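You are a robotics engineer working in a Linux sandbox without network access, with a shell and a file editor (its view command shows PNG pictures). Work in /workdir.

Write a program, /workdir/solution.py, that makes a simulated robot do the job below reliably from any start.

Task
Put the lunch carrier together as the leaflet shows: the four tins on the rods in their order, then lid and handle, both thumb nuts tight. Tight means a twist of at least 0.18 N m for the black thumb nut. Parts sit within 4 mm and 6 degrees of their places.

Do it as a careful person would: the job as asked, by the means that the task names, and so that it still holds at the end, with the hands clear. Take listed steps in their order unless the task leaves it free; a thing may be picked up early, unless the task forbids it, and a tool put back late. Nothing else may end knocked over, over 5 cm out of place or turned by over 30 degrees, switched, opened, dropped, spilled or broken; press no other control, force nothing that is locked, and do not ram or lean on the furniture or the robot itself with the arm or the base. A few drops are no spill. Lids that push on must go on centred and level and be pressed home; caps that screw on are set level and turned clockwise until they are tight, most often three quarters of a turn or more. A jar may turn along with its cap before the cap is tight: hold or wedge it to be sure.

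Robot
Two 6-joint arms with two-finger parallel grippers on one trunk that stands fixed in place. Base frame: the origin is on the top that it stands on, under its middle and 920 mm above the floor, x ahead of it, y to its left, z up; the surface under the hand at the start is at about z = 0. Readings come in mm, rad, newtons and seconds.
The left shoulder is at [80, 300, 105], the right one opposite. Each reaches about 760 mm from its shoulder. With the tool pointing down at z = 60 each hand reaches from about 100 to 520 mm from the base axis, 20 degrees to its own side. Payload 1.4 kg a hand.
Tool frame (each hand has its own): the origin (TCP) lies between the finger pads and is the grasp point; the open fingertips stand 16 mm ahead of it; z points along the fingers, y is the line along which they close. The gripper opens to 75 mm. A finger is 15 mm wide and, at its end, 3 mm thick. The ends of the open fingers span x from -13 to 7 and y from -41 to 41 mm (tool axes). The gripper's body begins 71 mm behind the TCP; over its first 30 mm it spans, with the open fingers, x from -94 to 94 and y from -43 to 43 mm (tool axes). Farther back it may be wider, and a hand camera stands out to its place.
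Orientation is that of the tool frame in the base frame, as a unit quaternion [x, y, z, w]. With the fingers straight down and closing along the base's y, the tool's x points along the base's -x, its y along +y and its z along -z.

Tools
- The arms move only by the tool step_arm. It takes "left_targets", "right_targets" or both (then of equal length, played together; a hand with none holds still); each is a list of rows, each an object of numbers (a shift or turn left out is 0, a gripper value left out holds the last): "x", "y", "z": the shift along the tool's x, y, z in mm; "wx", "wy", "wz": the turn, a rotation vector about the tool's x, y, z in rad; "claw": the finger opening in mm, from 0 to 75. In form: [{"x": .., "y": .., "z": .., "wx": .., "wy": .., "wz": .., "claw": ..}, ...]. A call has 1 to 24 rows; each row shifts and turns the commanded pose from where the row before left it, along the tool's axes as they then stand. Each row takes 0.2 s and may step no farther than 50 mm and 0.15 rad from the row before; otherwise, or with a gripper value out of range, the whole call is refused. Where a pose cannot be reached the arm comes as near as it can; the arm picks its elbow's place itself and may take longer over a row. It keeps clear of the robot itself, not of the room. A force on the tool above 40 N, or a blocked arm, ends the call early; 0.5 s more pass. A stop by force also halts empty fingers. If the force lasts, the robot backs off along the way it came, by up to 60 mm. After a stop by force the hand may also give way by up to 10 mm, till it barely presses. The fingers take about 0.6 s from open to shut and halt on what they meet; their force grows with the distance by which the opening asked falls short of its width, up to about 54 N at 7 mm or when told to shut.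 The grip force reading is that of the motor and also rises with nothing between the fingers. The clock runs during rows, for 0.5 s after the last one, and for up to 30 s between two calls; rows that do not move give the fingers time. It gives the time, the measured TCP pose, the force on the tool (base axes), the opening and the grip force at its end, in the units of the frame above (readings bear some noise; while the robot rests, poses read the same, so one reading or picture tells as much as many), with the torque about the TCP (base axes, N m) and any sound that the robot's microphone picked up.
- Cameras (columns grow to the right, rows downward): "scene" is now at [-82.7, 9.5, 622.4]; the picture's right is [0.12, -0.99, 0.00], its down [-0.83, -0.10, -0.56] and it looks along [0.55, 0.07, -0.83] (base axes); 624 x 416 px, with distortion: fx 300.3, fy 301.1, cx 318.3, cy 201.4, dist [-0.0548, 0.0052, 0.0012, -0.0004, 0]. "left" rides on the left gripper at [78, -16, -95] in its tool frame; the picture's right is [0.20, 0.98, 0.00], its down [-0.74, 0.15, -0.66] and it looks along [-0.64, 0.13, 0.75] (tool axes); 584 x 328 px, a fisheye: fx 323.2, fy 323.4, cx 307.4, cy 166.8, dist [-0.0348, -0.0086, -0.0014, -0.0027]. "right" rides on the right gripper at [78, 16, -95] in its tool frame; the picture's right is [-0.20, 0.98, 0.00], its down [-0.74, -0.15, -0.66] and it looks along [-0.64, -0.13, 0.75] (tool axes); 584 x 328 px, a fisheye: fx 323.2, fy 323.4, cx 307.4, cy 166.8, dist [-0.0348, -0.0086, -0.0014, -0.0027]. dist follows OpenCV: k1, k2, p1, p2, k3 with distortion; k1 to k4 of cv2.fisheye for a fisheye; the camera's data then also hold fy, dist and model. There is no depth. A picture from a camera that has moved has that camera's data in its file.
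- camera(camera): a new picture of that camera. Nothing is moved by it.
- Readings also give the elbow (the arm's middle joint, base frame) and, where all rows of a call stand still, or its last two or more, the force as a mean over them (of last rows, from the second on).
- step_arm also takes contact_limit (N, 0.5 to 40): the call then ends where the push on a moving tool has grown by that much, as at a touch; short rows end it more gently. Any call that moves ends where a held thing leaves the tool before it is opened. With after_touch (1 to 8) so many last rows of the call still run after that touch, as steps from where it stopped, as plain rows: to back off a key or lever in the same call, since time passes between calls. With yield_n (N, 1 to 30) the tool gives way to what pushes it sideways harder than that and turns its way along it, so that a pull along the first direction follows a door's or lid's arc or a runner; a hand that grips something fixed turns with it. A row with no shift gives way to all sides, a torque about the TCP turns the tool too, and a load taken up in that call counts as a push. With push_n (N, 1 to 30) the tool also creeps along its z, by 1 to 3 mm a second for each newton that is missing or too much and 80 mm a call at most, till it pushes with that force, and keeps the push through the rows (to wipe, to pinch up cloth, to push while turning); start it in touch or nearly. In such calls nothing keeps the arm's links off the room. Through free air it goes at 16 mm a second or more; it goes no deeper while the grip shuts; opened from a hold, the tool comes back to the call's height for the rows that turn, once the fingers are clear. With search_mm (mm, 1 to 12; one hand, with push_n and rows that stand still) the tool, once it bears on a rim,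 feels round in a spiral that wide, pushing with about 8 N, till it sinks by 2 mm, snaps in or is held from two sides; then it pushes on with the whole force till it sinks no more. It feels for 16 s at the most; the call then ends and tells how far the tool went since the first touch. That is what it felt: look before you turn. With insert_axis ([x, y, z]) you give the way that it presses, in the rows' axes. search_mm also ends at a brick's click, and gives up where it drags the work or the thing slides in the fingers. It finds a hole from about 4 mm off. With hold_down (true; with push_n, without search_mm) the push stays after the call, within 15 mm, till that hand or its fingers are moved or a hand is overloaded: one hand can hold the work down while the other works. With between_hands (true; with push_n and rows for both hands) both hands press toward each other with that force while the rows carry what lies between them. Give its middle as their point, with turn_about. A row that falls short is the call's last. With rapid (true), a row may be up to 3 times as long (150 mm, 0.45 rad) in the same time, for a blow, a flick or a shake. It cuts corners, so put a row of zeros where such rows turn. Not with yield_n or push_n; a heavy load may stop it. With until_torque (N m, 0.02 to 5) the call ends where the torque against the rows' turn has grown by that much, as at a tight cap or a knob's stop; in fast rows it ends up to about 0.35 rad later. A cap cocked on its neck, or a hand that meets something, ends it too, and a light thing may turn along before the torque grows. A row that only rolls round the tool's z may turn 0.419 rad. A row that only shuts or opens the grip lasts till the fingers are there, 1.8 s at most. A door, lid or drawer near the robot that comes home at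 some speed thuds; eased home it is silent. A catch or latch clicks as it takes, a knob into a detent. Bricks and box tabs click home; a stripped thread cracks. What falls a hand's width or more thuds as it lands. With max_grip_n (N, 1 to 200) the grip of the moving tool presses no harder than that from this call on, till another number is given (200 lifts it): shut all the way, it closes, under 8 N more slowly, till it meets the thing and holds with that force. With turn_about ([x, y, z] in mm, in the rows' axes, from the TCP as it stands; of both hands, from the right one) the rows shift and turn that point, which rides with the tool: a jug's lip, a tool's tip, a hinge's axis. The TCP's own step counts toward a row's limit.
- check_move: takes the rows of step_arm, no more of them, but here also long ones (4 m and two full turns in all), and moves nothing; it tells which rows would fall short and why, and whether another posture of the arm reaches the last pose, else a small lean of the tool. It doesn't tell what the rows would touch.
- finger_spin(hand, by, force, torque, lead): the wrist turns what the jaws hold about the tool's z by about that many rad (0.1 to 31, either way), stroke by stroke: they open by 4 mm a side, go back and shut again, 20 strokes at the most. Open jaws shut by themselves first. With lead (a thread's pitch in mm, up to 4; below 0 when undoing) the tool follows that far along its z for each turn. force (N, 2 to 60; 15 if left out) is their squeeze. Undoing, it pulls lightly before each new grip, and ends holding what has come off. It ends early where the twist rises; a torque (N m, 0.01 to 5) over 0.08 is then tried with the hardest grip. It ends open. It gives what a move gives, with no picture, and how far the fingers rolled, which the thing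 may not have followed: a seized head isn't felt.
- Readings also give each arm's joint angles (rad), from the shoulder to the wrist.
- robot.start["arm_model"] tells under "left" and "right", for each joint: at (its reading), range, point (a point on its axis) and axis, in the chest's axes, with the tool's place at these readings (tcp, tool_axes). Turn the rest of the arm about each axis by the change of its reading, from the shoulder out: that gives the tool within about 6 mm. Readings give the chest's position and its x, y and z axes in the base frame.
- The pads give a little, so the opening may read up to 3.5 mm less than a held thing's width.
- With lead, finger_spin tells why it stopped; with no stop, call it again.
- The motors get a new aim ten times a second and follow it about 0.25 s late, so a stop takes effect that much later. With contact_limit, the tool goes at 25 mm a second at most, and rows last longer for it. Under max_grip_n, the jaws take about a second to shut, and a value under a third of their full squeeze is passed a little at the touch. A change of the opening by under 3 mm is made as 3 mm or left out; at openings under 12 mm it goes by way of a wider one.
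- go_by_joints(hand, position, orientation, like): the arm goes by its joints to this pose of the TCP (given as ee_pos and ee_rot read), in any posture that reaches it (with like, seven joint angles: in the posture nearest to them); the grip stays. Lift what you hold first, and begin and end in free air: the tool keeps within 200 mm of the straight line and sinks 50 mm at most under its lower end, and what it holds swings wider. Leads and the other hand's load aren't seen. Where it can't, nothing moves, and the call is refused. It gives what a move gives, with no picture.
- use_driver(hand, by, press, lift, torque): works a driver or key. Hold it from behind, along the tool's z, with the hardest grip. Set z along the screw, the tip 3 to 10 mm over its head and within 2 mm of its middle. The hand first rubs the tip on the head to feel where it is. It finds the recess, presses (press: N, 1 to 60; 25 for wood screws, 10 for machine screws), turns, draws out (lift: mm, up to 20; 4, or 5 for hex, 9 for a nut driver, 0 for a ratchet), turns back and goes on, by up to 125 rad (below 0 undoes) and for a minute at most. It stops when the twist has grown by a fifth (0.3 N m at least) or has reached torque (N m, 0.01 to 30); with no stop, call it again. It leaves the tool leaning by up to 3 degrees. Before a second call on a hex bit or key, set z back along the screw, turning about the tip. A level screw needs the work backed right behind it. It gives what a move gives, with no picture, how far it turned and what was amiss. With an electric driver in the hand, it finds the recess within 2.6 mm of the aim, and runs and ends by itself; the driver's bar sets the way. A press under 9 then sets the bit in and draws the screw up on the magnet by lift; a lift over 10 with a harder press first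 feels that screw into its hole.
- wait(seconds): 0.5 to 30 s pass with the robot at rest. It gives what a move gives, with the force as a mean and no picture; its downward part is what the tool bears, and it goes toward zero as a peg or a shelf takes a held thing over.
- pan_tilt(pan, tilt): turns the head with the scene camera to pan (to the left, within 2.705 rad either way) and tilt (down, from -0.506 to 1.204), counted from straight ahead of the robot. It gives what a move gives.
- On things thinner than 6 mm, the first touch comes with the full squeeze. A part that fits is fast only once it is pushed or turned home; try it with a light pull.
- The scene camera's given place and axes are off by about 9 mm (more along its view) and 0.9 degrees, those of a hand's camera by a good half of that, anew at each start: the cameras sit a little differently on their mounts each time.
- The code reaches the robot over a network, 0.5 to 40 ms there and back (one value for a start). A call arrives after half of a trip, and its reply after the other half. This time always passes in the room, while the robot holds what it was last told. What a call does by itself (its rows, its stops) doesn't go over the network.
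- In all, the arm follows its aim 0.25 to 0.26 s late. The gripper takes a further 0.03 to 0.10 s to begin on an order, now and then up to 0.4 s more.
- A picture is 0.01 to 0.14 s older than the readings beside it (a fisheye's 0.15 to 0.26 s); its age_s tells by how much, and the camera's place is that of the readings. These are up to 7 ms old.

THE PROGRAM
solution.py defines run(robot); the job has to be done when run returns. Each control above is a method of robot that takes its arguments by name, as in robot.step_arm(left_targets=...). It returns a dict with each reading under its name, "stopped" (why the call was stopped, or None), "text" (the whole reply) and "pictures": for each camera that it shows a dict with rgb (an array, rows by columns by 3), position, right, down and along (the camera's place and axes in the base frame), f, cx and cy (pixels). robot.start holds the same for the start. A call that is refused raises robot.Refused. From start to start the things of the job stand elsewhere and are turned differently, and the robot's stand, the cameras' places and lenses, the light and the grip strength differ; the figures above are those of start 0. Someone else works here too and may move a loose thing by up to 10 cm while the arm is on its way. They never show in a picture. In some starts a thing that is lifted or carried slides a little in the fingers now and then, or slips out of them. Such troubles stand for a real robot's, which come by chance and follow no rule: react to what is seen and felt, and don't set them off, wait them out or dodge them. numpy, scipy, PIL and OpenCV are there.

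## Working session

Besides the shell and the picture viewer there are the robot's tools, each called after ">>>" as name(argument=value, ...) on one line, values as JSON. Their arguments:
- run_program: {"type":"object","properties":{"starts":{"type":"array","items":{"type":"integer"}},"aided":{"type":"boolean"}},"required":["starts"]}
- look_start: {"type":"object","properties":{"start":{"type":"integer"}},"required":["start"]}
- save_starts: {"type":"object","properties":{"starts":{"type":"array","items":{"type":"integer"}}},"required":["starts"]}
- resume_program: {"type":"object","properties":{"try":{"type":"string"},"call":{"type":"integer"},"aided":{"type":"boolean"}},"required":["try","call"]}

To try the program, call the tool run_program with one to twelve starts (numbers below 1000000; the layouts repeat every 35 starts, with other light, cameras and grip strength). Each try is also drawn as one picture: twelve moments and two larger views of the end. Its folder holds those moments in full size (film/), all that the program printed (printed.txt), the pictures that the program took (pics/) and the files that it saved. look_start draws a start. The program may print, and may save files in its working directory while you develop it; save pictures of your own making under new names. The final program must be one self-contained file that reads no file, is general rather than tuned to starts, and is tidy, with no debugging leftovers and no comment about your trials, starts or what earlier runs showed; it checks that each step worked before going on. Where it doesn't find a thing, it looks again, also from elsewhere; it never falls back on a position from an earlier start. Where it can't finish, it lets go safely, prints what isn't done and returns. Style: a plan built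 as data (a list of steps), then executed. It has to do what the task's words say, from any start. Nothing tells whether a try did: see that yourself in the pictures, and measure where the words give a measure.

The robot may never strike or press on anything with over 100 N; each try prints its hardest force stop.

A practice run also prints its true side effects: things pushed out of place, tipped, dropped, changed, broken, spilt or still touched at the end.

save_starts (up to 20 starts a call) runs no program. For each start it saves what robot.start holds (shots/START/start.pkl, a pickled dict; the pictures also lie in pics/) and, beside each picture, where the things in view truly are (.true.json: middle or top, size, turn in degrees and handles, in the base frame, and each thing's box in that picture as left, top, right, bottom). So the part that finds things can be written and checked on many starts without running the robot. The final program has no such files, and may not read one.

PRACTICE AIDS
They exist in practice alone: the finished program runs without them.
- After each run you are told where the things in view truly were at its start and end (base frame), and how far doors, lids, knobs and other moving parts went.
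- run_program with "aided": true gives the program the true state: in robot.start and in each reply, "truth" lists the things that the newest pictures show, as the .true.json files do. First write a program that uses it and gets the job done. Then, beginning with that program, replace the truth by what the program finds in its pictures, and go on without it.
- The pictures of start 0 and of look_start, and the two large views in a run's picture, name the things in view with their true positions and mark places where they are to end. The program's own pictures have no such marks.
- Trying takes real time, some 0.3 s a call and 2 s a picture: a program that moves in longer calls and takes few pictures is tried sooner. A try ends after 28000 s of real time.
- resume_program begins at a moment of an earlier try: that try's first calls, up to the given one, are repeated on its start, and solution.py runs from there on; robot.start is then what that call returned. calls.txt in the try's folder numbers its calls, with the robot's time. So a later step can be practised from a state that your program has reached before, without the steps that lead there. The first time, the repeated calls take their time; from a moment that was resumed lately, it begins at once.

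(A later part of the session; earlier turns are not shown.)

```bash
cd /workdir && cat dev/vf.py; for s in 0 17 20 6 26 31; do echo "## $s"; grep -a -B1 'nut is not where' runs/024_start$s/printed.txt | grep -a 'fit#' | cut -c1-150; done; for s in 0 17 19 20 6 26 31; do echo "$s: $(grep -a 'fit#.* nut' runs/024_start$s/printed.txt | grep -ac NO) of $(grep -ac 'fit#.* nut' runs/024_start$s/printed.txt)"; done
```

```text
# view fits: vf.py run idx[,idx...] [size]
import sys; sys.path.insert(0,'/workdir/dev')
from wrap import *
from dv import overlay,sheet
def getfit(L,i,after=True):
    f=L['fits'][i]; S=[copy.copy(s) for s in f['shots']]; TT=[copy.copy(t) for t in f['things']]; loose={TT[f['things'].index(t)]:v for t,v in f['loose'].items()}
    if after:
        for s,p in zip(S,f['cams']): s.pose=p
        for t,p in zip(loose,f['after']): t.pose=p
    return S,loose,TT
if __name__=='__main__':
    ims=[]
    for a in sys.argv[1:]:
        run,idx=a.split(':'); L=load(f'runs/{run}/log.pkl')
        for i in idx.split(','):
            S,loose,TT=getfit(L,int(i)); ims+=[overlay(s,loose,TT,1.6) for s in S]
    sheet(ims,2)
## 0
   fit#186 [1279] second nut (383.0 82.7 214.7 yaw 0.00 tilt 0.03) moved [0. 0. 0.] [0.8 0.9 0.7] sup 0.22 0.10 0.20 NO 
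   fit#208 [1470] second nut (363.4 65.0 216.1 yaw -0.00 tilt 0.05) moved [ 0.  0. -0.] [-2.5 -1.3  3.2] sup 0.17 0.37 0.23 NO 
   fit#240 [1718] second nut (349.1 58.2 212.9 yaw 0.00 tilt 0.05) moved [0. 0. 0.] [-5.7  5.8 -0.2] sup 0.32 0.03 0.25 NO 
## 17
   fit#153 [1143] second nut (399.8 66.4 220.9 yaw -0.00 tilt 0.03) moved [ 0.  0. -0.] [ 1.   0.4 -0.2] sup 0.24 0.19 0.22 NO 
## 20
   fit#153 [1131] second nut (350.1 168.6 222.4 yaw 0.00 tilt 0.01) moved [-0.  0.  0.] [-8.5 -3.   1.4] sup 0.09 0.28 0.15 NO 
   fit#157 [1204] first nut (397.8 327.9 221.2 yaw 0.01 tilt 0.01) moved [-0. -0.  0.] [-2.4 -1.2 -0.8] sup 0.27 0.20 0.25 NO 
   fit#161 [1272] first nut (398.9 329.2 221.4 yaw 0.00 tilt 0.05) moved [ 0.  -0.1  0. ] [-1.4 -0.3 -0.6] sup 0.31 0.17 0.27 NO 
## 6
   fit#92 [753] first nut (257.7 -102.5 4.1 yaw 0.00 tilt 0.00) moved [-0.  0. -0.] [0.8 0.1 0.1] sup 0.00 0.00 0.00 NO 
   fit#172 [1202] second nut (358.9 29.6 216.0 yaw -0.00 tilt 0.00) moved [-0.  0. -0.] [-3.7 -1.8  0.6] sup 0.14 0.12 0.13 NO 
## 26
   fit#140 [1109] first nut (370.6 174.1 211.9 yaw 0.00 tilt 0.04) moved [-0. -0.  0.] [ 0.2  0.6 -1.4] sup 0.23 0.11 0.20 NO 
## 31
   fit#58 [512] second nut (221.2 -127.6 6.2 yaw 0.00 tilt 0.03) moved [0. 0. 0.] [-0.1  5.7  2.4] sup 0.14 0.05 0.12 NO 
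0: 20 of 163
17: 1 of 117
19: 1 of 144
20: 3 of 137
6: 5 of 108
26: 7 of 99
31: 5 of 130
```

```bash
cd /workdir && grep -n -A14 'def overlay\|def sheet' dev/dv.py | head -50; python3 dev/vf.py 024_start0:186,208,240 024_start17:153 024_start20:153,157 024_start26:140 024_start6:172
```

```text
13:def overlay(shot,show,things,S=2.,box=None,size=None):
14-    im=shot.rgb[:,:,::-1]
15-    if box is None: M=np.array([[S,0,(S-1)/2],[0,S,(S-1)/2]]); size=(int(584*S),int(328*S))
16-    else: S=size/(2*box[2]); M=np.array([[S,0,-S*(box[0]-box[2])],[0,S,-S*(box[1]-box[2])]]); size=(size,size)
17-    im=cv2.warpAffine(np.ascontiguousarray(im),M,size,flags=cv2.INTER_CUBIC)
18-    for t in show:
19-        i,P,uv,n=seen_edges(shot,t,things)
20-        for u in uv@M[:,:2].T+M[:,2]: cv2.circle(im,tuple(np.round(u*16).astype(int)),16,(0,255,255),-1,cv2.LINE_AA,4)
21-    return im
22-def zoom(shot,t,things,size=400,show=None):
23-    uv=shot.project(carry(t.pose,t.shape.edges[:,:3])); uv=np.clip(uv,0,[584,328]); c=(uv.min(0)+uv.max(0))/2
24-    return overlay(shot,show or [t],things,box=(*c,max(10,np.ptp(uv,axis=0).max()/2+6)),size=size)
25:def sheet(ims,cols,out='dev/m1.png'):
26-    ims=list(ims)
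27-    while len(ims)%cols: ims.append(np.zeros_like(ims[0]))
28-    cv2.imwrite(out,np.vstack([np.hstack(ims[i:i+cols]) for i in range(0,len(ims),cols)]))
29-def ps(T): return '(%.1f %.1f %.1f yaw %.2f tilt %.2f)'%(*T[:3,3],yaw_of(T)/DEG,tilt_of(T)/DEG)
30-def load9(run):
31-    log,S,T=pickle.load(open(f'runs/{run}/log.pkl','rb'))
32-    hands={n:Hand(n,log[0][3]) for n in ('left','right')}; shots=[]; cams=[i for i,l in enumerate(log) if l[1]=='camera']
33-    for i,(n,read,rgb,f,m,b) in zip(cams,S):
34-        r=log[i-1][3]; shots.append(Shot(hands[n],{h:(h.reading(r),r[h.name+'_opening']) for h in hands.values()},dict(rgb=rgb,f=f[0],fy=f[1],cx=m[0],cy=m[1],dist=b[:4][::-1])))
35-    return list(hands.values()),shots,log
36-def truths(log):
37-    T={}
38-    for l in log:
39-        for t in l[3].get('truth') or []:
```

View /workdir/dev/m1.png

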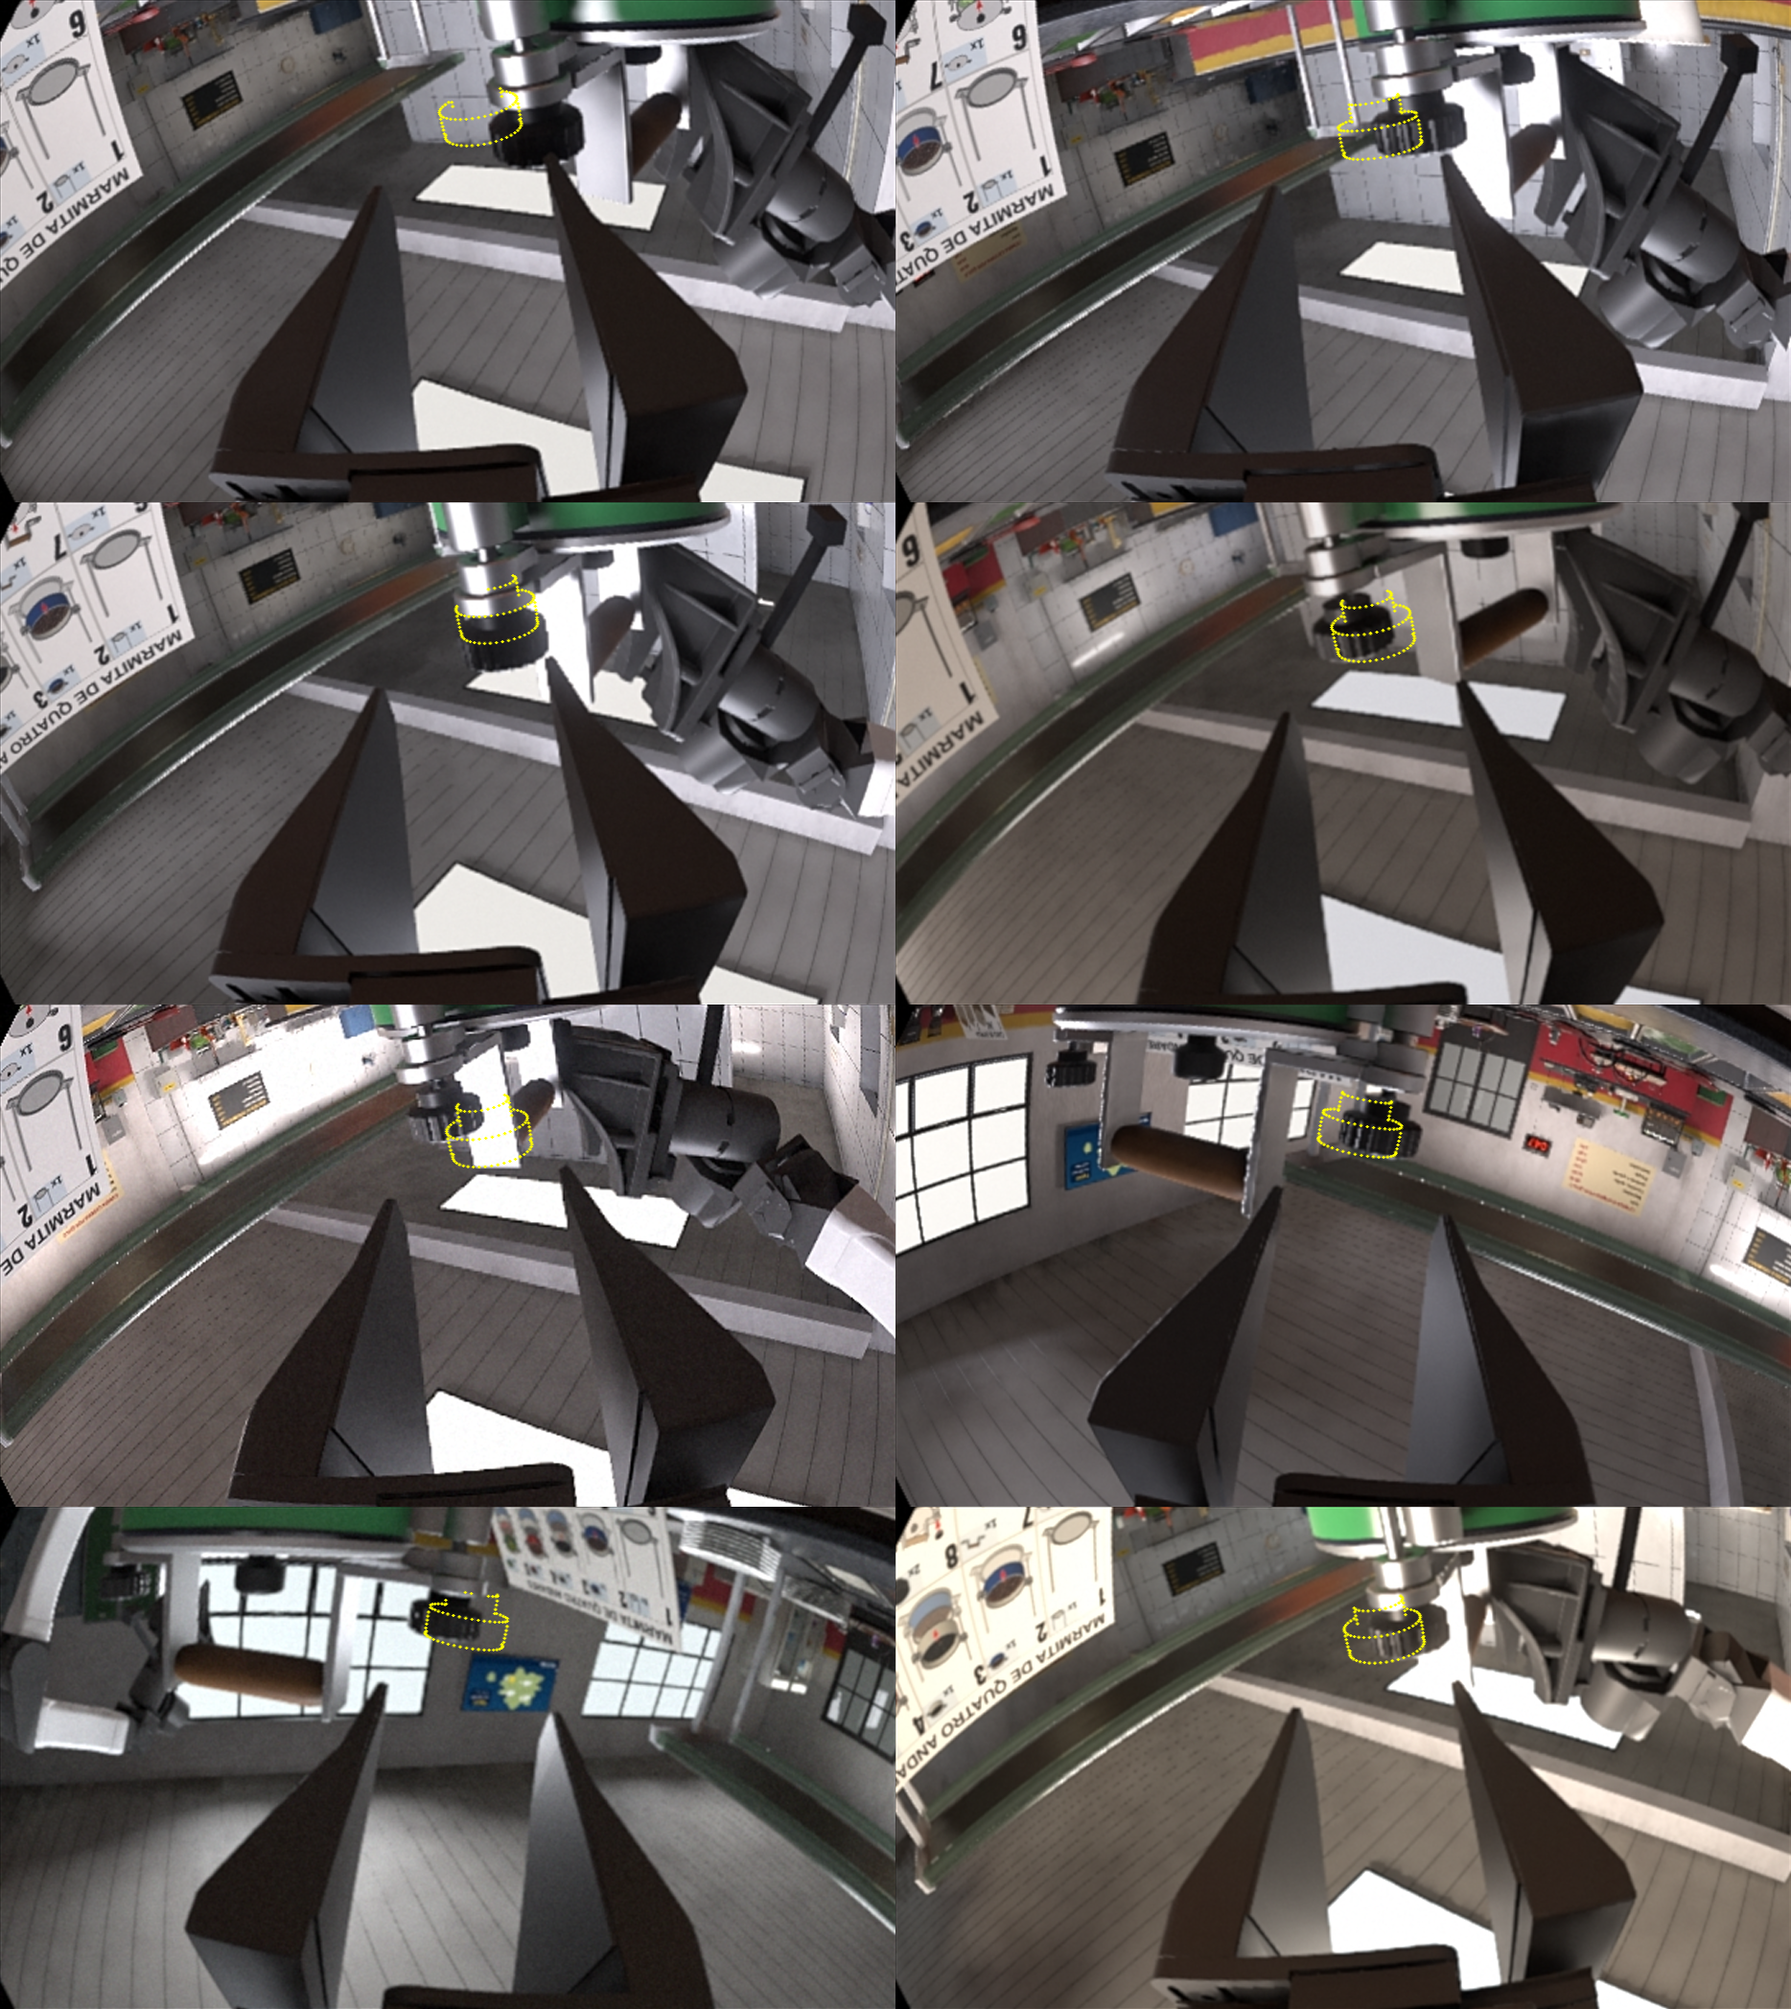

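```bash
cd /workdir && sed -n '/checkpoint 431/,/checkpoint 674/p' runs/024_start6/printed.txt | tr -s ' ' | cut -c1-200 | grep -av 'tray'; cat dev/cl.py
```

```text
== checkpoint 431 put the red tin on the rods t=999 real=1741
 fit#51 [433] green tin (385.8 365.3 5.0 yaw 77.39 tilt 0.28) moved [-0.1 -0.3 -0.2] [0.6 1.1 0.1] sup 0.54 0.58 0.56 
 fit#52 [436] green tin (386.2 364.7 5.1 yaw 77.31 tilt 0.37) moved [ 0. -0. -0.1] [ 0.3 -0.7 -0. ] sup 0.53 0.53 0.53 
 [444] ['stopped in row 1 (left hand): the held thing left the tool; the commanded pose is now the measured one']
Could not put the green tin on the rods: the left arm stopped on its way: stopped in row 1 (left hand): the held thing left the tool; the commanded pose is now the measured one
While putting back: the fingers don't hold the green tin
 fit#53 [513] red tin (388.3 84.2 100.0 yaw -90.28 tilt 0.30) moved [0. 0. 0.1] [-0.9 -2. -1.3] sup 0.68 0.55 0.63 
 fit#54 [513] green tin (380.5 351.9 4.2 yaw 64.66 tilt 0.00) moved [ -0. -0. -10.9] [-27.2 -12.2 -1.1] sup 0.63 0.62 0.63 
 fit#55 [513] lid (415.4 -278.4 2.9 yaw 94.07 tilt 0.00) moved [-0. -0. 0.] [ 0.2 -0.1 0.1] sup 0.82 0.63 0.73 
 fit#56 [513] handle (396.9 -113.7 3.9 yaw 0.96 tilt 0.00) moved [-0. -0. -0.] [0.1 0. 0.1] sup 0.78 0.71 0.73 
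 fit#57 [513] first nut (256.9 -102.6 4.1 yaw 0.00 tilt 0.00) moved [ 0. -0. 0.] [ 0.1 0.2 -0. ] sup 0.79 0.80 0.79 
 fit#58 [513] second nut (208.1 -161.3 3.7 yaw 0.00 tilt 0.00) moved [ 0. 0. -0.] [-0. 0.2 -0.2] sup 0.80 0.77 0.80 
 fit#61 [515] green tin (379.5 351.6 4.5 yaw 64.30 tilt 0.30) moved [ 0.3 0.1 -0.4] [-1. -0.2 0.3] sup 0.58 0.62 0.60 
 fit#62 [518] green tin (379.3 352.3 5.2 yaw 64.24 tilt 0.42) moved [ 0.1 0. -0.1] [-0.1 0.6 0.4] sup 0.57 0.60 0.58 
 fit#63 [537] green tin (389.5 74.1 228.8 yaw -91.58 tilt 1.80) moved [-1.5 0.5 -1.2] [ 1.3 -10.3 -7.3] sup 0.64 0.24 0.53 [-10. -2.5 38. -10.1 -6. 33.1]
 fit#63 [537] frame (385.6 85.1 1.9 yaw 89.65 tilt 0.00) moved [ 0. 0. -0.1] [-2.7 0.9 1.4] sup 0.53 0.57 0.56 
 fit#64 [548] green tin (384.6 83.4 200.2 yaw -90.91 tilt 0.53) moved [-0.2 0.2 -0.5] [-0.6 -0.6 0.3] sup 0.60 0.28 0.50 [-0.8 2.6 7.3 -0.8 0.5 6.1]
 fit#64 [548] frame (386.3 84.4 2.2 yaw 89.82 tilt 0.00) moved [0. 0. 0.2] [ 0.7 -0.8 0.3] sup 0.61 0.57 0.58 
 fit#65 [560] green tin (384.8 83.6 200.7 yaw -89.39 tilt 3.33) moved [-3.6 0.8 0.4] [-1.1 -1.1 -5.8] sup 0.59 0.25 0.48 [ 0.6 -1.1 11.8 0.3 1.2 2.7]
 fit#65 [560] frame (385.1 84.9 2.1 yaw 89.78 tilt 0.00) moved [ 0. 0. -0.] [-1.1 0.5 -0.1] sup 0.60 0.58 0.58 
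 fit#66 [570] green tin (384.7 84.9 199.2 yaw -89.89 tilt 0.52) moved [-0.1 0.8 0.3] [-1.2 -0.5 -1.5] sup 0.65 0.29 0.54 [0.7 1.3 5.4 0.7 3.6 5.6]
 fit#66 [570] frame (387.4 84.1 2.4 yaw 89.29 tilt 0.00) moved [ 0. 0. -0.5] [ 2.3 -0.8 0.3] sup 0.70 0.57 0.59 
 fit#67 [584] green tin (387.6 84.9 180.7 yaw -90.81 tilt 0.09) moved [-0.1 0.3 -0.1] [-1.2 -0.2 -0.5] sup 0.65 0.26 0.53 [ 0.2 -0. -13.5 0.2 0.3 -13.2]
 fit#67 [584] frame (387.7 84.6 2.8 yaw 89.09 tilt 0.00) moved [ 0. 0. -0.2] [0.3 0.5 0.3] sup 0.60 0.64 0.63 
 fit#68 [593] green tin (388.7 86.2 149.8 yaw -99.50 tilt 0.52) moved [ 0.5 0.2 -8.5] [1.4 0.9 0. ] sup 0.49 0.41 0.47 
 fit#69 [595] green tin (389.1 85.9 149.4 yaw -99.83 tilt 0.56) moved [-0. -0. -0.3] [ 0.4 -0.5 -0.3] sup 0.56 0.40 0.50 
Done: put the green tin on the rods
== checkpoint 595 put the green tin on the rods t=1356 real=2155
 fit#70 [599] lid (415.8 -277.6 3.9 yaw 94.17 tilt 0.20) moved [ 0.1 -0.2 0.1] [0.4 0.8 1. ] sup 0.76 0.63 0.70 
 fit#71 [602] lid (415.9 -277.6 4.3 yaw 94.17 tilt 0.35) moved [-0. -0.1 0. ] [-0. -0.1 -0. ] sup 0.77 0.65 0.71 
 fit#72 [615] lid (230.5 48.8 1.2 yaw 112.14 tilt 0.24) moved [ 0.2 -0.2 -0.2] [0.1 0.5 1.2] sup 0.63 0.60 0.62 
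 fit#73 [617] lid (230.5 48.6 1.3 yaw 112.24 tilt 0.35) moved [ 0.1 -0. 0.1] [-0.1 -0.2 -0.4] sup 0.64 0.62 0.63 
 fit#74 [622] lid (230.7 47.3 1.1 yaw 112.07 tilt 0.23) moved [-0.1 0. -0.2] [ 0.2 -1.1 -0.1] sup 0.61 0.52 0.56 
 fit#75 [625] lid (231.5 47.6 1.2 yaw 112.07 tilt 0.28) moved [-0.1 -0.1 0. ] [0.8 0.4 0.1] sup 0.62 0.41 0.52 
 fit#76 [641] lid (390.1 85.1 238.8 yaw 88.20 tilt 0.57) moved [-0.1 0.7 -0.7] [ 1.3 0.6 -0.5] sup 0.52 0.49 0.50 [ 0.4 -3.2 19.8 0.4 -2.5 20.6]
 fit#76 [641] frame (387.2 84.8 2.6 yaw 88.47 tilt 0.00) moved [-0. -0. -0.6] [-0.5 0.2 -0.2] sup 0.00 0.46 0.45 
 fit#77 [651] lid (386.3 85.4 225.3 yaw 89.48 tilt 0.73) moved [ 0.5 -0.7 0.6] [-1.1 -0.1 1.1] sup 0.51 0.44 0.47 [0.7 2.6 8. 0.7 0.1 6.2]
 fit#77 [651] frame (387.6 84.6 2.2 yaw 88.57 tilt 0.00) moved [ 0. -0. 0.1] [ 0.4 -0.2 -0.3] sup 0.00 0.44 0.44 
 fit#78 [662] lid (387.5 83.6 202.3 yaw 87.95 tilt 0.23) moved [-0.1 0.1 -0.3] [ 0. -0.8 -0.9] sup 0.52 0.33 0.42 [ -0.4 -0.7 -16.5 -0.4 1.2 -15.9]
 fit#78 [662] frame (387.8 84.0 2.5 yaw 88.63 tilt 0.00) moved [ 0. -0. 0.1] [ 0.2 -0.6 0.2] sup 0.00 0.47 0.46 
 fit#79 [672] lid (389.3 85.8 196.2 yaw 89.66 tilt 0.29) moved [-0.2 -0.2 0.9] [ 0.6 2.4 -0.8] sup 0.63 0.29 0.47 
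 fit#80 [674] lid (389.1 85.7 196.1 yaw 89.40 tilt 0.39) moved [-0. -0. -0.3] [-0.2 -0.1 0.1] sup 0.65 0.35 0.51 
Done: put the lid on the rods
== checkpoint 674 put the lid on the rods t=1511 real=2343
# cl.py run first last hand : call log
from wrap import *
run,a,b,hn=sys.argv[1],int(sys.argv[2]),int(sys.argv[3]),sys.argv[4]
import glob,re
d='/workdir/runs/'+run
L=load(d+'/log.pkl')['log']
cks=sorted(int(re.findall(r'ck_(\d+)',f)[0]) for f in glob.glob(d+'/ck_*.pkl'))
cell=load(d+'/ck_%d.pkl'%cks[-1]); h=[x for x in cell.hands if x.name[0]==hn][0]
for i,(n,name,kw,r,st) in enumerate(L):
    if a<=n<=b:
        if name=='camera':
            tt=[(t['name'][-5:],t['centre'],t['yaw'],t['tilt']) for t in r.get('truth') or [] if any(w in t['name'] for w in sys.argv[5:])]
            print(n,'cam',kw['camera'][0],str(tt).replace('.0','') if tt else ''); continue
        if not any(k.startswith(h.name) for k in kw): continue
        now=h.tool(h.true(h.reading(r))); w=h.tool(h.true(st[h.name][1]))
        print(n,kw.get(h.name+'_targets'),'at',now[:3,3].round(1),'az %.0f'%(math.atan2(now[1,2],now[0,2])/DEG),'miss',(now-w)[:3,3].round(1),'F',np.round(r[h.name+'_force']).astype(int),'Tz',r[h.name+'_torque'][2],'o',r[h.name+'_opening'],(r['stopped'] or '')[:30])
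```

View /workdir/runs/024_start6/film.png

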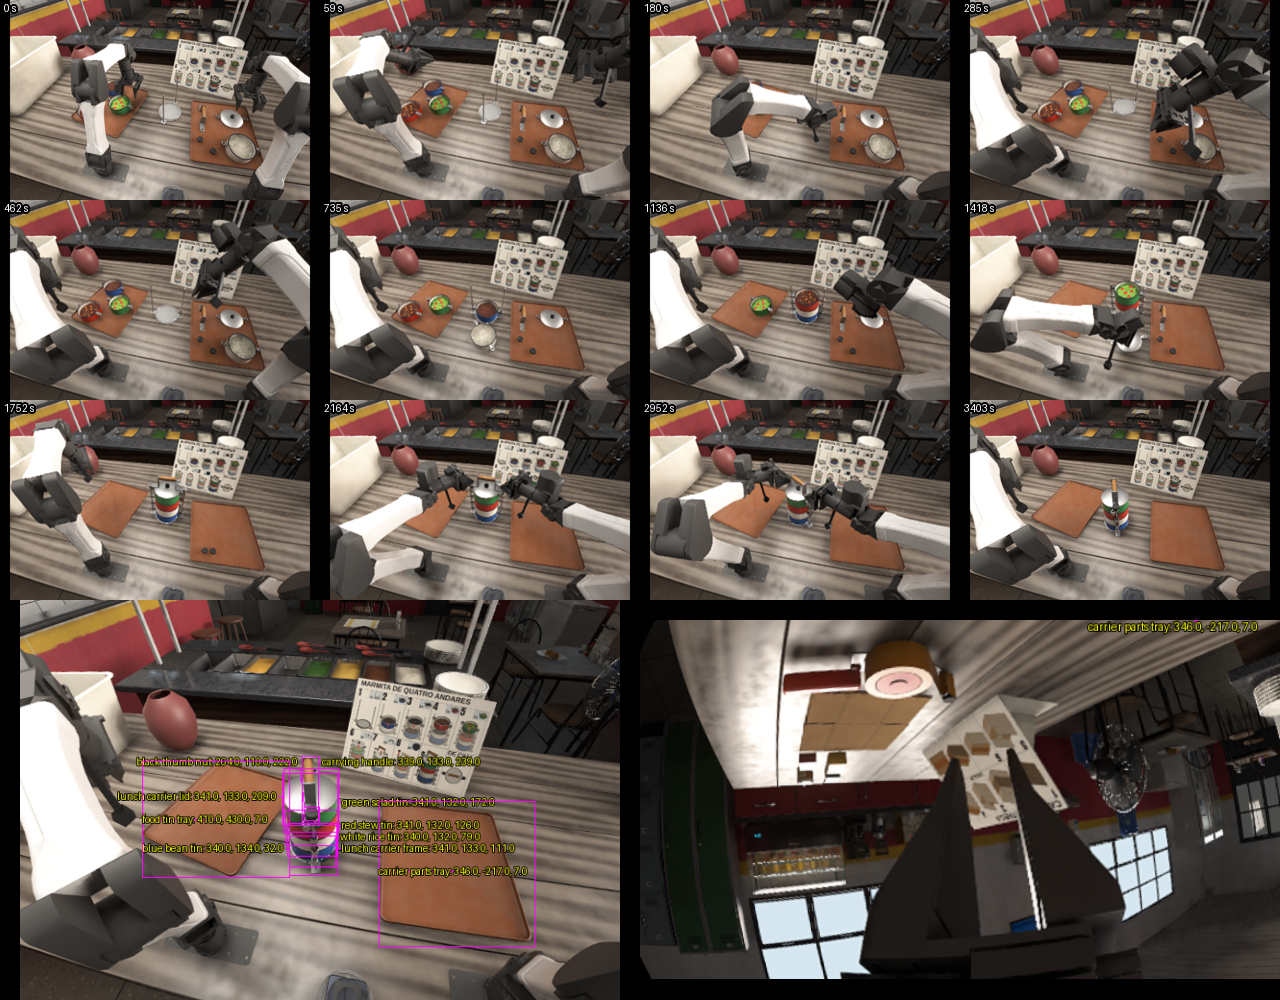

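```bash
cd /workdir && cat src/30_shot.py src/60_find.py
```

```text
# ---------------------------------------------------------------- pictures of the hand cameras

class Shot:
    """A fisheye picture by one arm, with the read angles and openings of both: {arm: (angles, opening)}."""

    def __init__(self, arm, postures, picture):
        self.arm, self.postures, self.read = arm, postures, postures[arm][0]
        self.rgb = np.asarray(picture["rgb"], np.uint8)
        self.focal, self.middle = np.array([[picture["f"], picture["fy"]], [picture["cx"], picture["cy"]]])
        self.bend = list(picture["dist"][:4])[::-1] + [1.]
        self.kept_gradients = None
        self.pose = arm.tool(arm.true(self.read)) @ arm.camera_on_tool()

    def hands(self):
        """(pose, solid) for the fingers and palms that may hide something."""
        own = self.pose @ inverse(self.arm.camera_on_tool())
        return [pair for arm, (read, opening) in self.postures.items()
                for pair in hand_solids(own if arm is self.arm else arm.tool(arm.true(read)), opening)]

    def rays(self, pixels):
        """Unit directions in the camera's axes."""
        flat = (pixels - self.middle) / self.focal
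        angle = radius = norm(flat)
        for _ in range(6):
            angle = radius / np.polyval(self.bend, angle ** 2)
        return np.c_[unit(flat) * np.sin(angle)[:, None], np.cos(angle)]

    def project(self, points):
        local = (points - self.pose[:3, 3]) @ self.pose[:3, :3]
        angle = np.minimum(np.arctan2(norm(local[..., :2]), local[..., 2]), 1.4)
        return self.middle + self.focal * unit(local[..., :2]) * (angle * np.polyval(self.bend, angle ** 2))[..., None]

    def gradients(self):
        """The change of colour per pixel to the right and downward, relative to the brightness around."""
        if self.kept_gradients is None:
            colour = cv2.GaussianBlur(self.rgb.astype(np.float32), (0, 0), 0.6)
            level = cv2.GaussianBlur(colour.mean(2), (0, 0), 6)[..., None] + 50
            self.kept_gradients = [cv2.Scharr(colour, -1, *way) / 32 / level for way in ((1, 0), (0, 1))]
        return self.kept_gradients


def landmarks(shot):
    """Distinct spots of a picture: their pixels, rays and descriptions."""
    grey = cv2.cvtColor(shot.rgb, cv2.COLOR_RGB2GRAY)
    grey = (255 * np.minimum(grey / np.percentile(grey, 99), 1) ** 0.7).astype(np.uint8)
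    spots, words = cv2.SIFT_create(1500, contrastThreshold=0.015, enable_precise_upscale=True).detectAndCompute(grey, None)
    pixels = np.array([spot.pt for spot in spots]).reshape(-1, 2)
    keep = (norm(pixels - shot.middle) < 310) & (np.array([spot.size for spot in spots]) < 9)
    words = words[keep] if len(spots) else np.zeros((0, 128), np.float32)
    return pixels[keep], shot.rays(pixels[keep]), np.sqrt(words / words.sum(1, keepdims=True))


def shared_landmarks(shots):
    """For all pairs of pictures the spots that both show: (first picture, second picture, first ray, second ray)."""
    marks = [landmarks(shot) for shot in shots]
    found = []
    for i, (pixels_i, rays_i, words_i) in enumerate(marks):
        for j, (pixels_j, rays_j, words_j) in enumerate(marks[:i]):
            if min(len(words_i), len(words_j)) < 10 or norm(shots[i].pose[:3, 3] - shots[j].pose[:3, 3]) < 50:
                continue
            alike = words_i @ words_j.T
            own, best = np.arange(len(alike)), alike.argmax(1)
            mutual, first = alike.argmax(0)[best] == own, alike[own, best]
            alike[own, best] = 0
            keep = mutual & (1 - first < 0.56 * (1 - alike.max(1))) & (norm(pixels_i - pixels_j[best]) > 4)
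            if keep.sum() >= 6:
                found.append((np.full(keep.sum(), i), np.full(keep.sum(), j), rays_i[keep], rays_j[best[keep]]))
    if not found:
        raise Trouble("the pictures have nothing in common")
    return [np.concatenate(column) for column in zip(*found)]


class Calibration:
    """Finds the arms' flaws from pictures: the rays to each spot that two of them share have to meet."""

    def __init__(self, arms, shots):
        self.arms, self.shots = arms, shots
        self.mean = np.r_[np.zeros(6 * len(shots)), np.tile(FLAW_MEAN, len(arms))]
        self.spread = np.r_[np.tile(JOINT_SCATTER, len(shots)), np.tile(FLAW_SPREAD, len(arms))]
        self.state = self.mean.copy()
        self.moves = self.pose_cameras()
        self.pairs = shared_landmarks(shots)
        for tolerance in np.r_[np.geomspace(0.08, 0.001, 22), [0.001] * 5]:
            self.covariance, self.meeting = self.improve(tolerance)

    def pose_cameras(self):
        """Set the flaws and the cameras' poses from the state; returns how the poses change with it."""
        count, flaws = len(self.shots), len(FLAW_MEAN)
        moves = np.zeros((6 * count, len(self.state)))
        for arm, values in zip(self.arms, self.state[6 * count:].reshape(-1, flaws)):
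            arm.flaws = values.copy()
        for i, shot in enumerate(self.shots):
            arm, own, at = shot.arm, slice(6 * i, 6 * i + 6), 6 * count + flaws * self.arms.index(shot.arm)
            angles = arm.true(shot.read) + self.state[own]
            tool = arm.tool(angles)
            shot.pose = tool @ arm.camera_on_tool()
            joints, by_shoulder = arm.jacobian(angles, shot.pose[:3, 3]), np.eye(6)
            by_shoulder[3:, :3] = np.cross(np.eye(3), (shot.pose - arm.shoulder())[:3, 3]).T
            moves[own, own] = joints
            moves[own, at:at + flaws] = np.c_[joints, joints * arm.gravity(angles), np.kron(np.eye(2), tool[:3, :3]),
                                              by_shoulder]
        return moves

    def improve(self, tolerance):
        first, second, rays_a, rays_b = self.pairs
        poses = np.array([shot.pose for shot in self.shots])
        a = (poses[first, :3, :3] @ rays_a[:, :, None])[..., 0]
        b = (poses[second, :3, :3] @ rays_b[:, :, None])[..., 0]
        between = poses[second, :3, 3] - poses[first, :3, 3]
        way = unit(between)
        size = np.hypot(norm(np.cross(way, a)), norm(np.cross(way, b))) + 0.05
        miss = dot(np.cross(a, b), way)
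        meet = (dot(a - b, way) > -3 * tolerance) / (1 + (miss / size / tolerance) ** 2)
        weight = meet / size / (2 * tolerance)
        by_shift = (np.cross(a, b) - miss[:, None] * way) / norm(between)[:, None]
        slopes = np.c_[np.cross(a, np.cross(b, way)), -by_shift, np.cross(b, np.cross(way, a)), by_shift]
        columns = np.c_[6 * first[:, None] + np.arange(6), 6 * second[:, None] + np.arange(6)].ravel()
        slopes = scipy.sparse.csr_matrix(((slopes * weight[:, None]).ravel(), (np.arange(len(columns)) // 12, columns)),
                                         (len(first), len(self.moves)))
        covariance = np.linalg.inv(self.moves.T @ (slopes.T @ slopes).toarray() @ self.moves + np.diag(self.spread ** -2))
        self.state -= covariance @ (self.moves.T @ (slopes.T @ (miss * weight))
                                    + (self.state - self.mean) / self.spread ** 2)
        self.moves = self.pose_cameras()
        return covariance, int(np.sum(meet > 0.2))

    def anchor(self, loose, things):
        """Settle what rays alone leave open (scale, height, the level) by things of known size on the table."""
        before = [shot.pose for shot in self.shots]
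        trust = np.linalg.inv(self.moves @ self.covariance @ self.moves.T)
        fit(self.shots, loose, things, (16, 11, 7, 4, 3), trust)
        steps = np.concatenate([step_between(pose, shot.pose) for pose, shot in zip(before, self.shots)])
        self.state += self.covariance @ self.moves.T @ trust @ steps
        self.moves = self.pose_cameras()


# ---------------------------------------------------------------- finding things on the table

CELL = 2.
WORK_AREA = (0., 700., -620., 820.)
LEVEL = 1e-5


class GroundPlan:
    """Many pictures laid over each other on level planes: what lies at a plane's height stands out there."""

    def __init__(self, shots, area):
        self.shots, self.corner, self.kept = shots, np.array(area[::2]), {}
        self.size = tuple(8 * math.ceil((high - low) / CELL / 8) for low, high in (area[:2], area[2:]))
        self.fields = [self.edge_field(shot) for shot in shots]

    @staticmethod
    def edge_field(shot):
        """Per pixel: the structure tensor of its edge, and whether no hand covers it."""
        by_x, by_y = shot.gradients()
        tensor = np.dstack([dot(by_x, by_x), dot(by_x, by_y), dot(by_y, by_y)])
        tensor /= tensor[..., :1] + tensor[..., 2:] + 0.05 ** 2
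        free = np.pad(np.ones(np.array(by_x.shape[:2]) - 4, np.float32), 2)
        for pose, solid in shot.hands():
            points = carry(pose, solid.points)
            if dot(points - shot.pose[:3, 3], shot.pose[:3, 2]).min() > 10:
                cv2.fillConvexPoly(free, cv2.convexHull(shot.project(points).round().astype(np.int32)), 0)
        return np.dstack([cv2.GaussianBlur(tensor, (0, 0), 1.2), free])

    def place(self, cell):
        return self.corner + CELL * np.asarray(cell)

    def pixel_maps(self, shot, height):
        """Where each cell shows in the shot, and how that changes along x and y."""
        x, y = np.meshgrid(*[low + CELL * (np.arange(0, n, 8) + 3.5) for low, n in zip(self.corner, self.size)],
                           indexing="ij")
        pixels = shot.project(np.dstack([x, y, np.full_like(x, height)])).astype(np.float32)
        return [cv2.resize(grid, self.size[::-1]) for grid in (pixels, *np.gradient(pixels, axis=(0, 1)))]

    def edges(self, height):
        """Per cell the mean edge as a complex number: its strength, and twice the angle of its normal."""
        if height not in self.kept:
            total, seen = np.zeros(self.size, np.complex64), np.ones(self.size, np.float32)
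            for shot, edge_field in zip(self.shots, self.fields):
                pixels, by_x, by_y = self.pixel_maps(shot, height)
                values = sampled(edge_field, pixels)
                at = values[..., 3] > 0.9
                (xx, xy, yy, _), (u, v) = values[at].T, (by_x[at] + 1j * by_y[at]).T
                doubled = xx * u * u + 2 * xy * u * v + yy * v * v
                size = xx * abs(u) ** 2 + 2 * xy * (u * v.conj()).real + yy * abs(v) ** 2
                weight = np.minimum(np.abs((u * v.conj()).imag) / (8 * CELL) ** 2, 1)
                total[at] += weight * doubled * (xx + yy) / (size + 1e-6)
                seen[at] += weight
            self.kept[height] = scipy.fft.fft2(total / seen)
        return self.kept[height]

    def brightness(self, height):
        layers = []
        for shot, edge_field in zip(self.shots, self.fields):
            grey, pixels = shot.rgb.mean(2, dtype=np.float32), self.pixel_maps(shot, height)[0]
            layers.append([sampled(image, pixels) for image in (np.log((grey + 10) / (np.median(grey) + 10))
                                                                * edge_field[..., 3], edge_field[..., 3].copy())])
        total, seen = np.sum(layers, 0)
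        return total / (seen + 0.5)

    def match(self, edges, foot, yaws):
        """Per cell: how well the level ones of these edges match at the best of the yaws, and that yaw."""
        edges = edges[np.abs(edges[:, 5]) < 0.1]
        heights = 2 * np.round((foot + edges[:, 2]) / 2)
        best, best_yaw = np.full(self.size, -1.), np.zeros(self.size)
        for yaw in yaws:
            tangents = (edges[:, 3] + 1j * edges[:, 4]) * np.exp(1j * yaw)
            points = ((edges[:, 0] + 1j * edges[:, 1]) * np.exp(1j * yaw) + 1j * tangents * edges[:, 6]) / CELL
            spectrum = 0
            for height in set(heights):
                template, at = np.zeros(self.size, np.complex64), heights == height
                np.add.at(template, (points[at].real.round().astype(int), points[at].imag.round().astype(int)),
                          -tangents[at] ** 2)
                spectrum = spectrum + self.edges(height) * scipy.fft.fft2(template).conj()
            score = scipy.fft.ifft2(spectrum).real / len(edges)
            best_yaw[score > best], best = yaw, np.maximum(best, score)
        return best, best_yaw

    def peaks(self, score, count, apart, taken=()):
        """The cells of the highest scores, some way apart, and outside the things that are taken."""
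        places, score, cells = self.place(np.dstack(np.indices(self.size))), score.copy(), []
        for thing in taken:
            score[norm(places - thing.pose[:2, 3]) < (22 if thing.shape is HANDLE else 0.6 * thing.shape.radius + 10)] = -np.inf
        for _ in range(count):
            cells.append(np.unravel_index(score.argmax(), self.size))
            score[norm(places - self.place(cells[-1])) < apart] = -np.inf
        return cells

    def guesses(self, shape, foot, count, taken=()):
        """Likely poses of a shape whose foot is at that height."""
        if shape is NUT:
            light = self.brightness(foot + 14)
            score = np.minimum(cv2.erode(cv2.GaussianBlur(cv2.dilate(light, np.ones((13, 13))), (0, 0), 2), None), 0.3)
            score, yaw = score - cv2.dilate(light, np.ones((7, 7))), np.zeros(self.size)
            score = score * np.maximum(self.match(shape.body, foot, [0])[0], 0)
        else:
            score, yaw = self.match(shape.edges, foot, np.arange(0, math.pi, 5 / shape.radius))
        return [standing(*self.place(cell), foot, yaw[cell]) for cell in self.peaks(score, count, 25, taken)]


def standing_spread(across, up=0.3):
    return np.array([LEVEL, LEVEL, across / 80, across, across, up])


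def best_shots(shots, thing, things, count):
    worth = [len(seen_edges(shot, thing, things)[0]) / norm(shot.pose[:3, 3] - thing.pose[:3, 3]) for shot in shots]
    return [copy.copy(shots[i]) for i in np.argsort(worth)[::-1][:count] if worth[i] > 0]


def wall_colour(shots, tin, things):
    """The colour of a tin's outside, as the logarithms of red, green and blue over the pictures' own means."""
    wall, colours = Shape(ring(61, 28), NO_EDGES, TIN.solids), []
    for shot in shots:
        pixels = seen_edges(shot, Thing("", wall, tin.pose), things)[2]
        if len(pixels):
            colours.append(np.log((sampled(shot.rgb, pixels[None])[0] + 8.) / (shot.rgb.mean((0, 1)) + 8)))
    return np.median(np.vstack(colours), 0) if colours else np.zeros(3)


def colour_name(colour):
    return ("red", "green", "blue")[colour.argmax()] if np.ptp(colour) > 0.17 else "white"


def recognised(thing):
    body, ends = thing.support
    return body > 0.7 if thing.shape is TRAY else body > 0.45 and ends > 0.3 and body + ends > 0.9


def identify(plan, thing, feet, known):
    """Put the thing where the pictures show its shape best, away from the known things; False if nowhere."""
    taken = [other for other in known if (other.shape is TRAY) == (thing.shape is TRAY)]
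    rivals = []
    for foot in feet:
        for pose in plan.guesses(thing.shape, foot, 12 if thing.shape is NUT else 6, taken):
            rival = Thing(thing.name, thing.shape, pose)
            shots = best_shots(plan.shots, rival, known + [rival], 8)
            if shots:
                fit(shots, {rival: standing_spread(3)}, known + [rival], (6, 3))
            if recognised(rival) and (thing.shape is not TIN
                                      or thing.name.startswith(colour_name(wall_colour(shots, rival, known + [rival])))):
                rivals.append(rival)
    if rivals:
        thing.pose = max(rivals, key=lambda rival: sum(rival.support)).pose
    return bool(rivals)


def tin_rims(shots):
    """Four round stand-ins for the tins, found while the cameras' heights are still unsure."""
    plan, rim = GroundPlan(shots, WORK_AREA), TIN.body[TIN.body[:, 2] > 50]
    score = np.max([plan.match(rim, foot, [0])[0] for foot in range(-12, 21, 4)], 0)
    shape = Shape(TIN.body, NO_EDGES, TIN.solids[:1])
    return [Thing("tin", shape, standing(*plan.place(cell), TRAY_FLOOR, 0)) for cell in plan.peaks(score, 4, 100)
            if score[cell] > 0.45 * score.max()]
```

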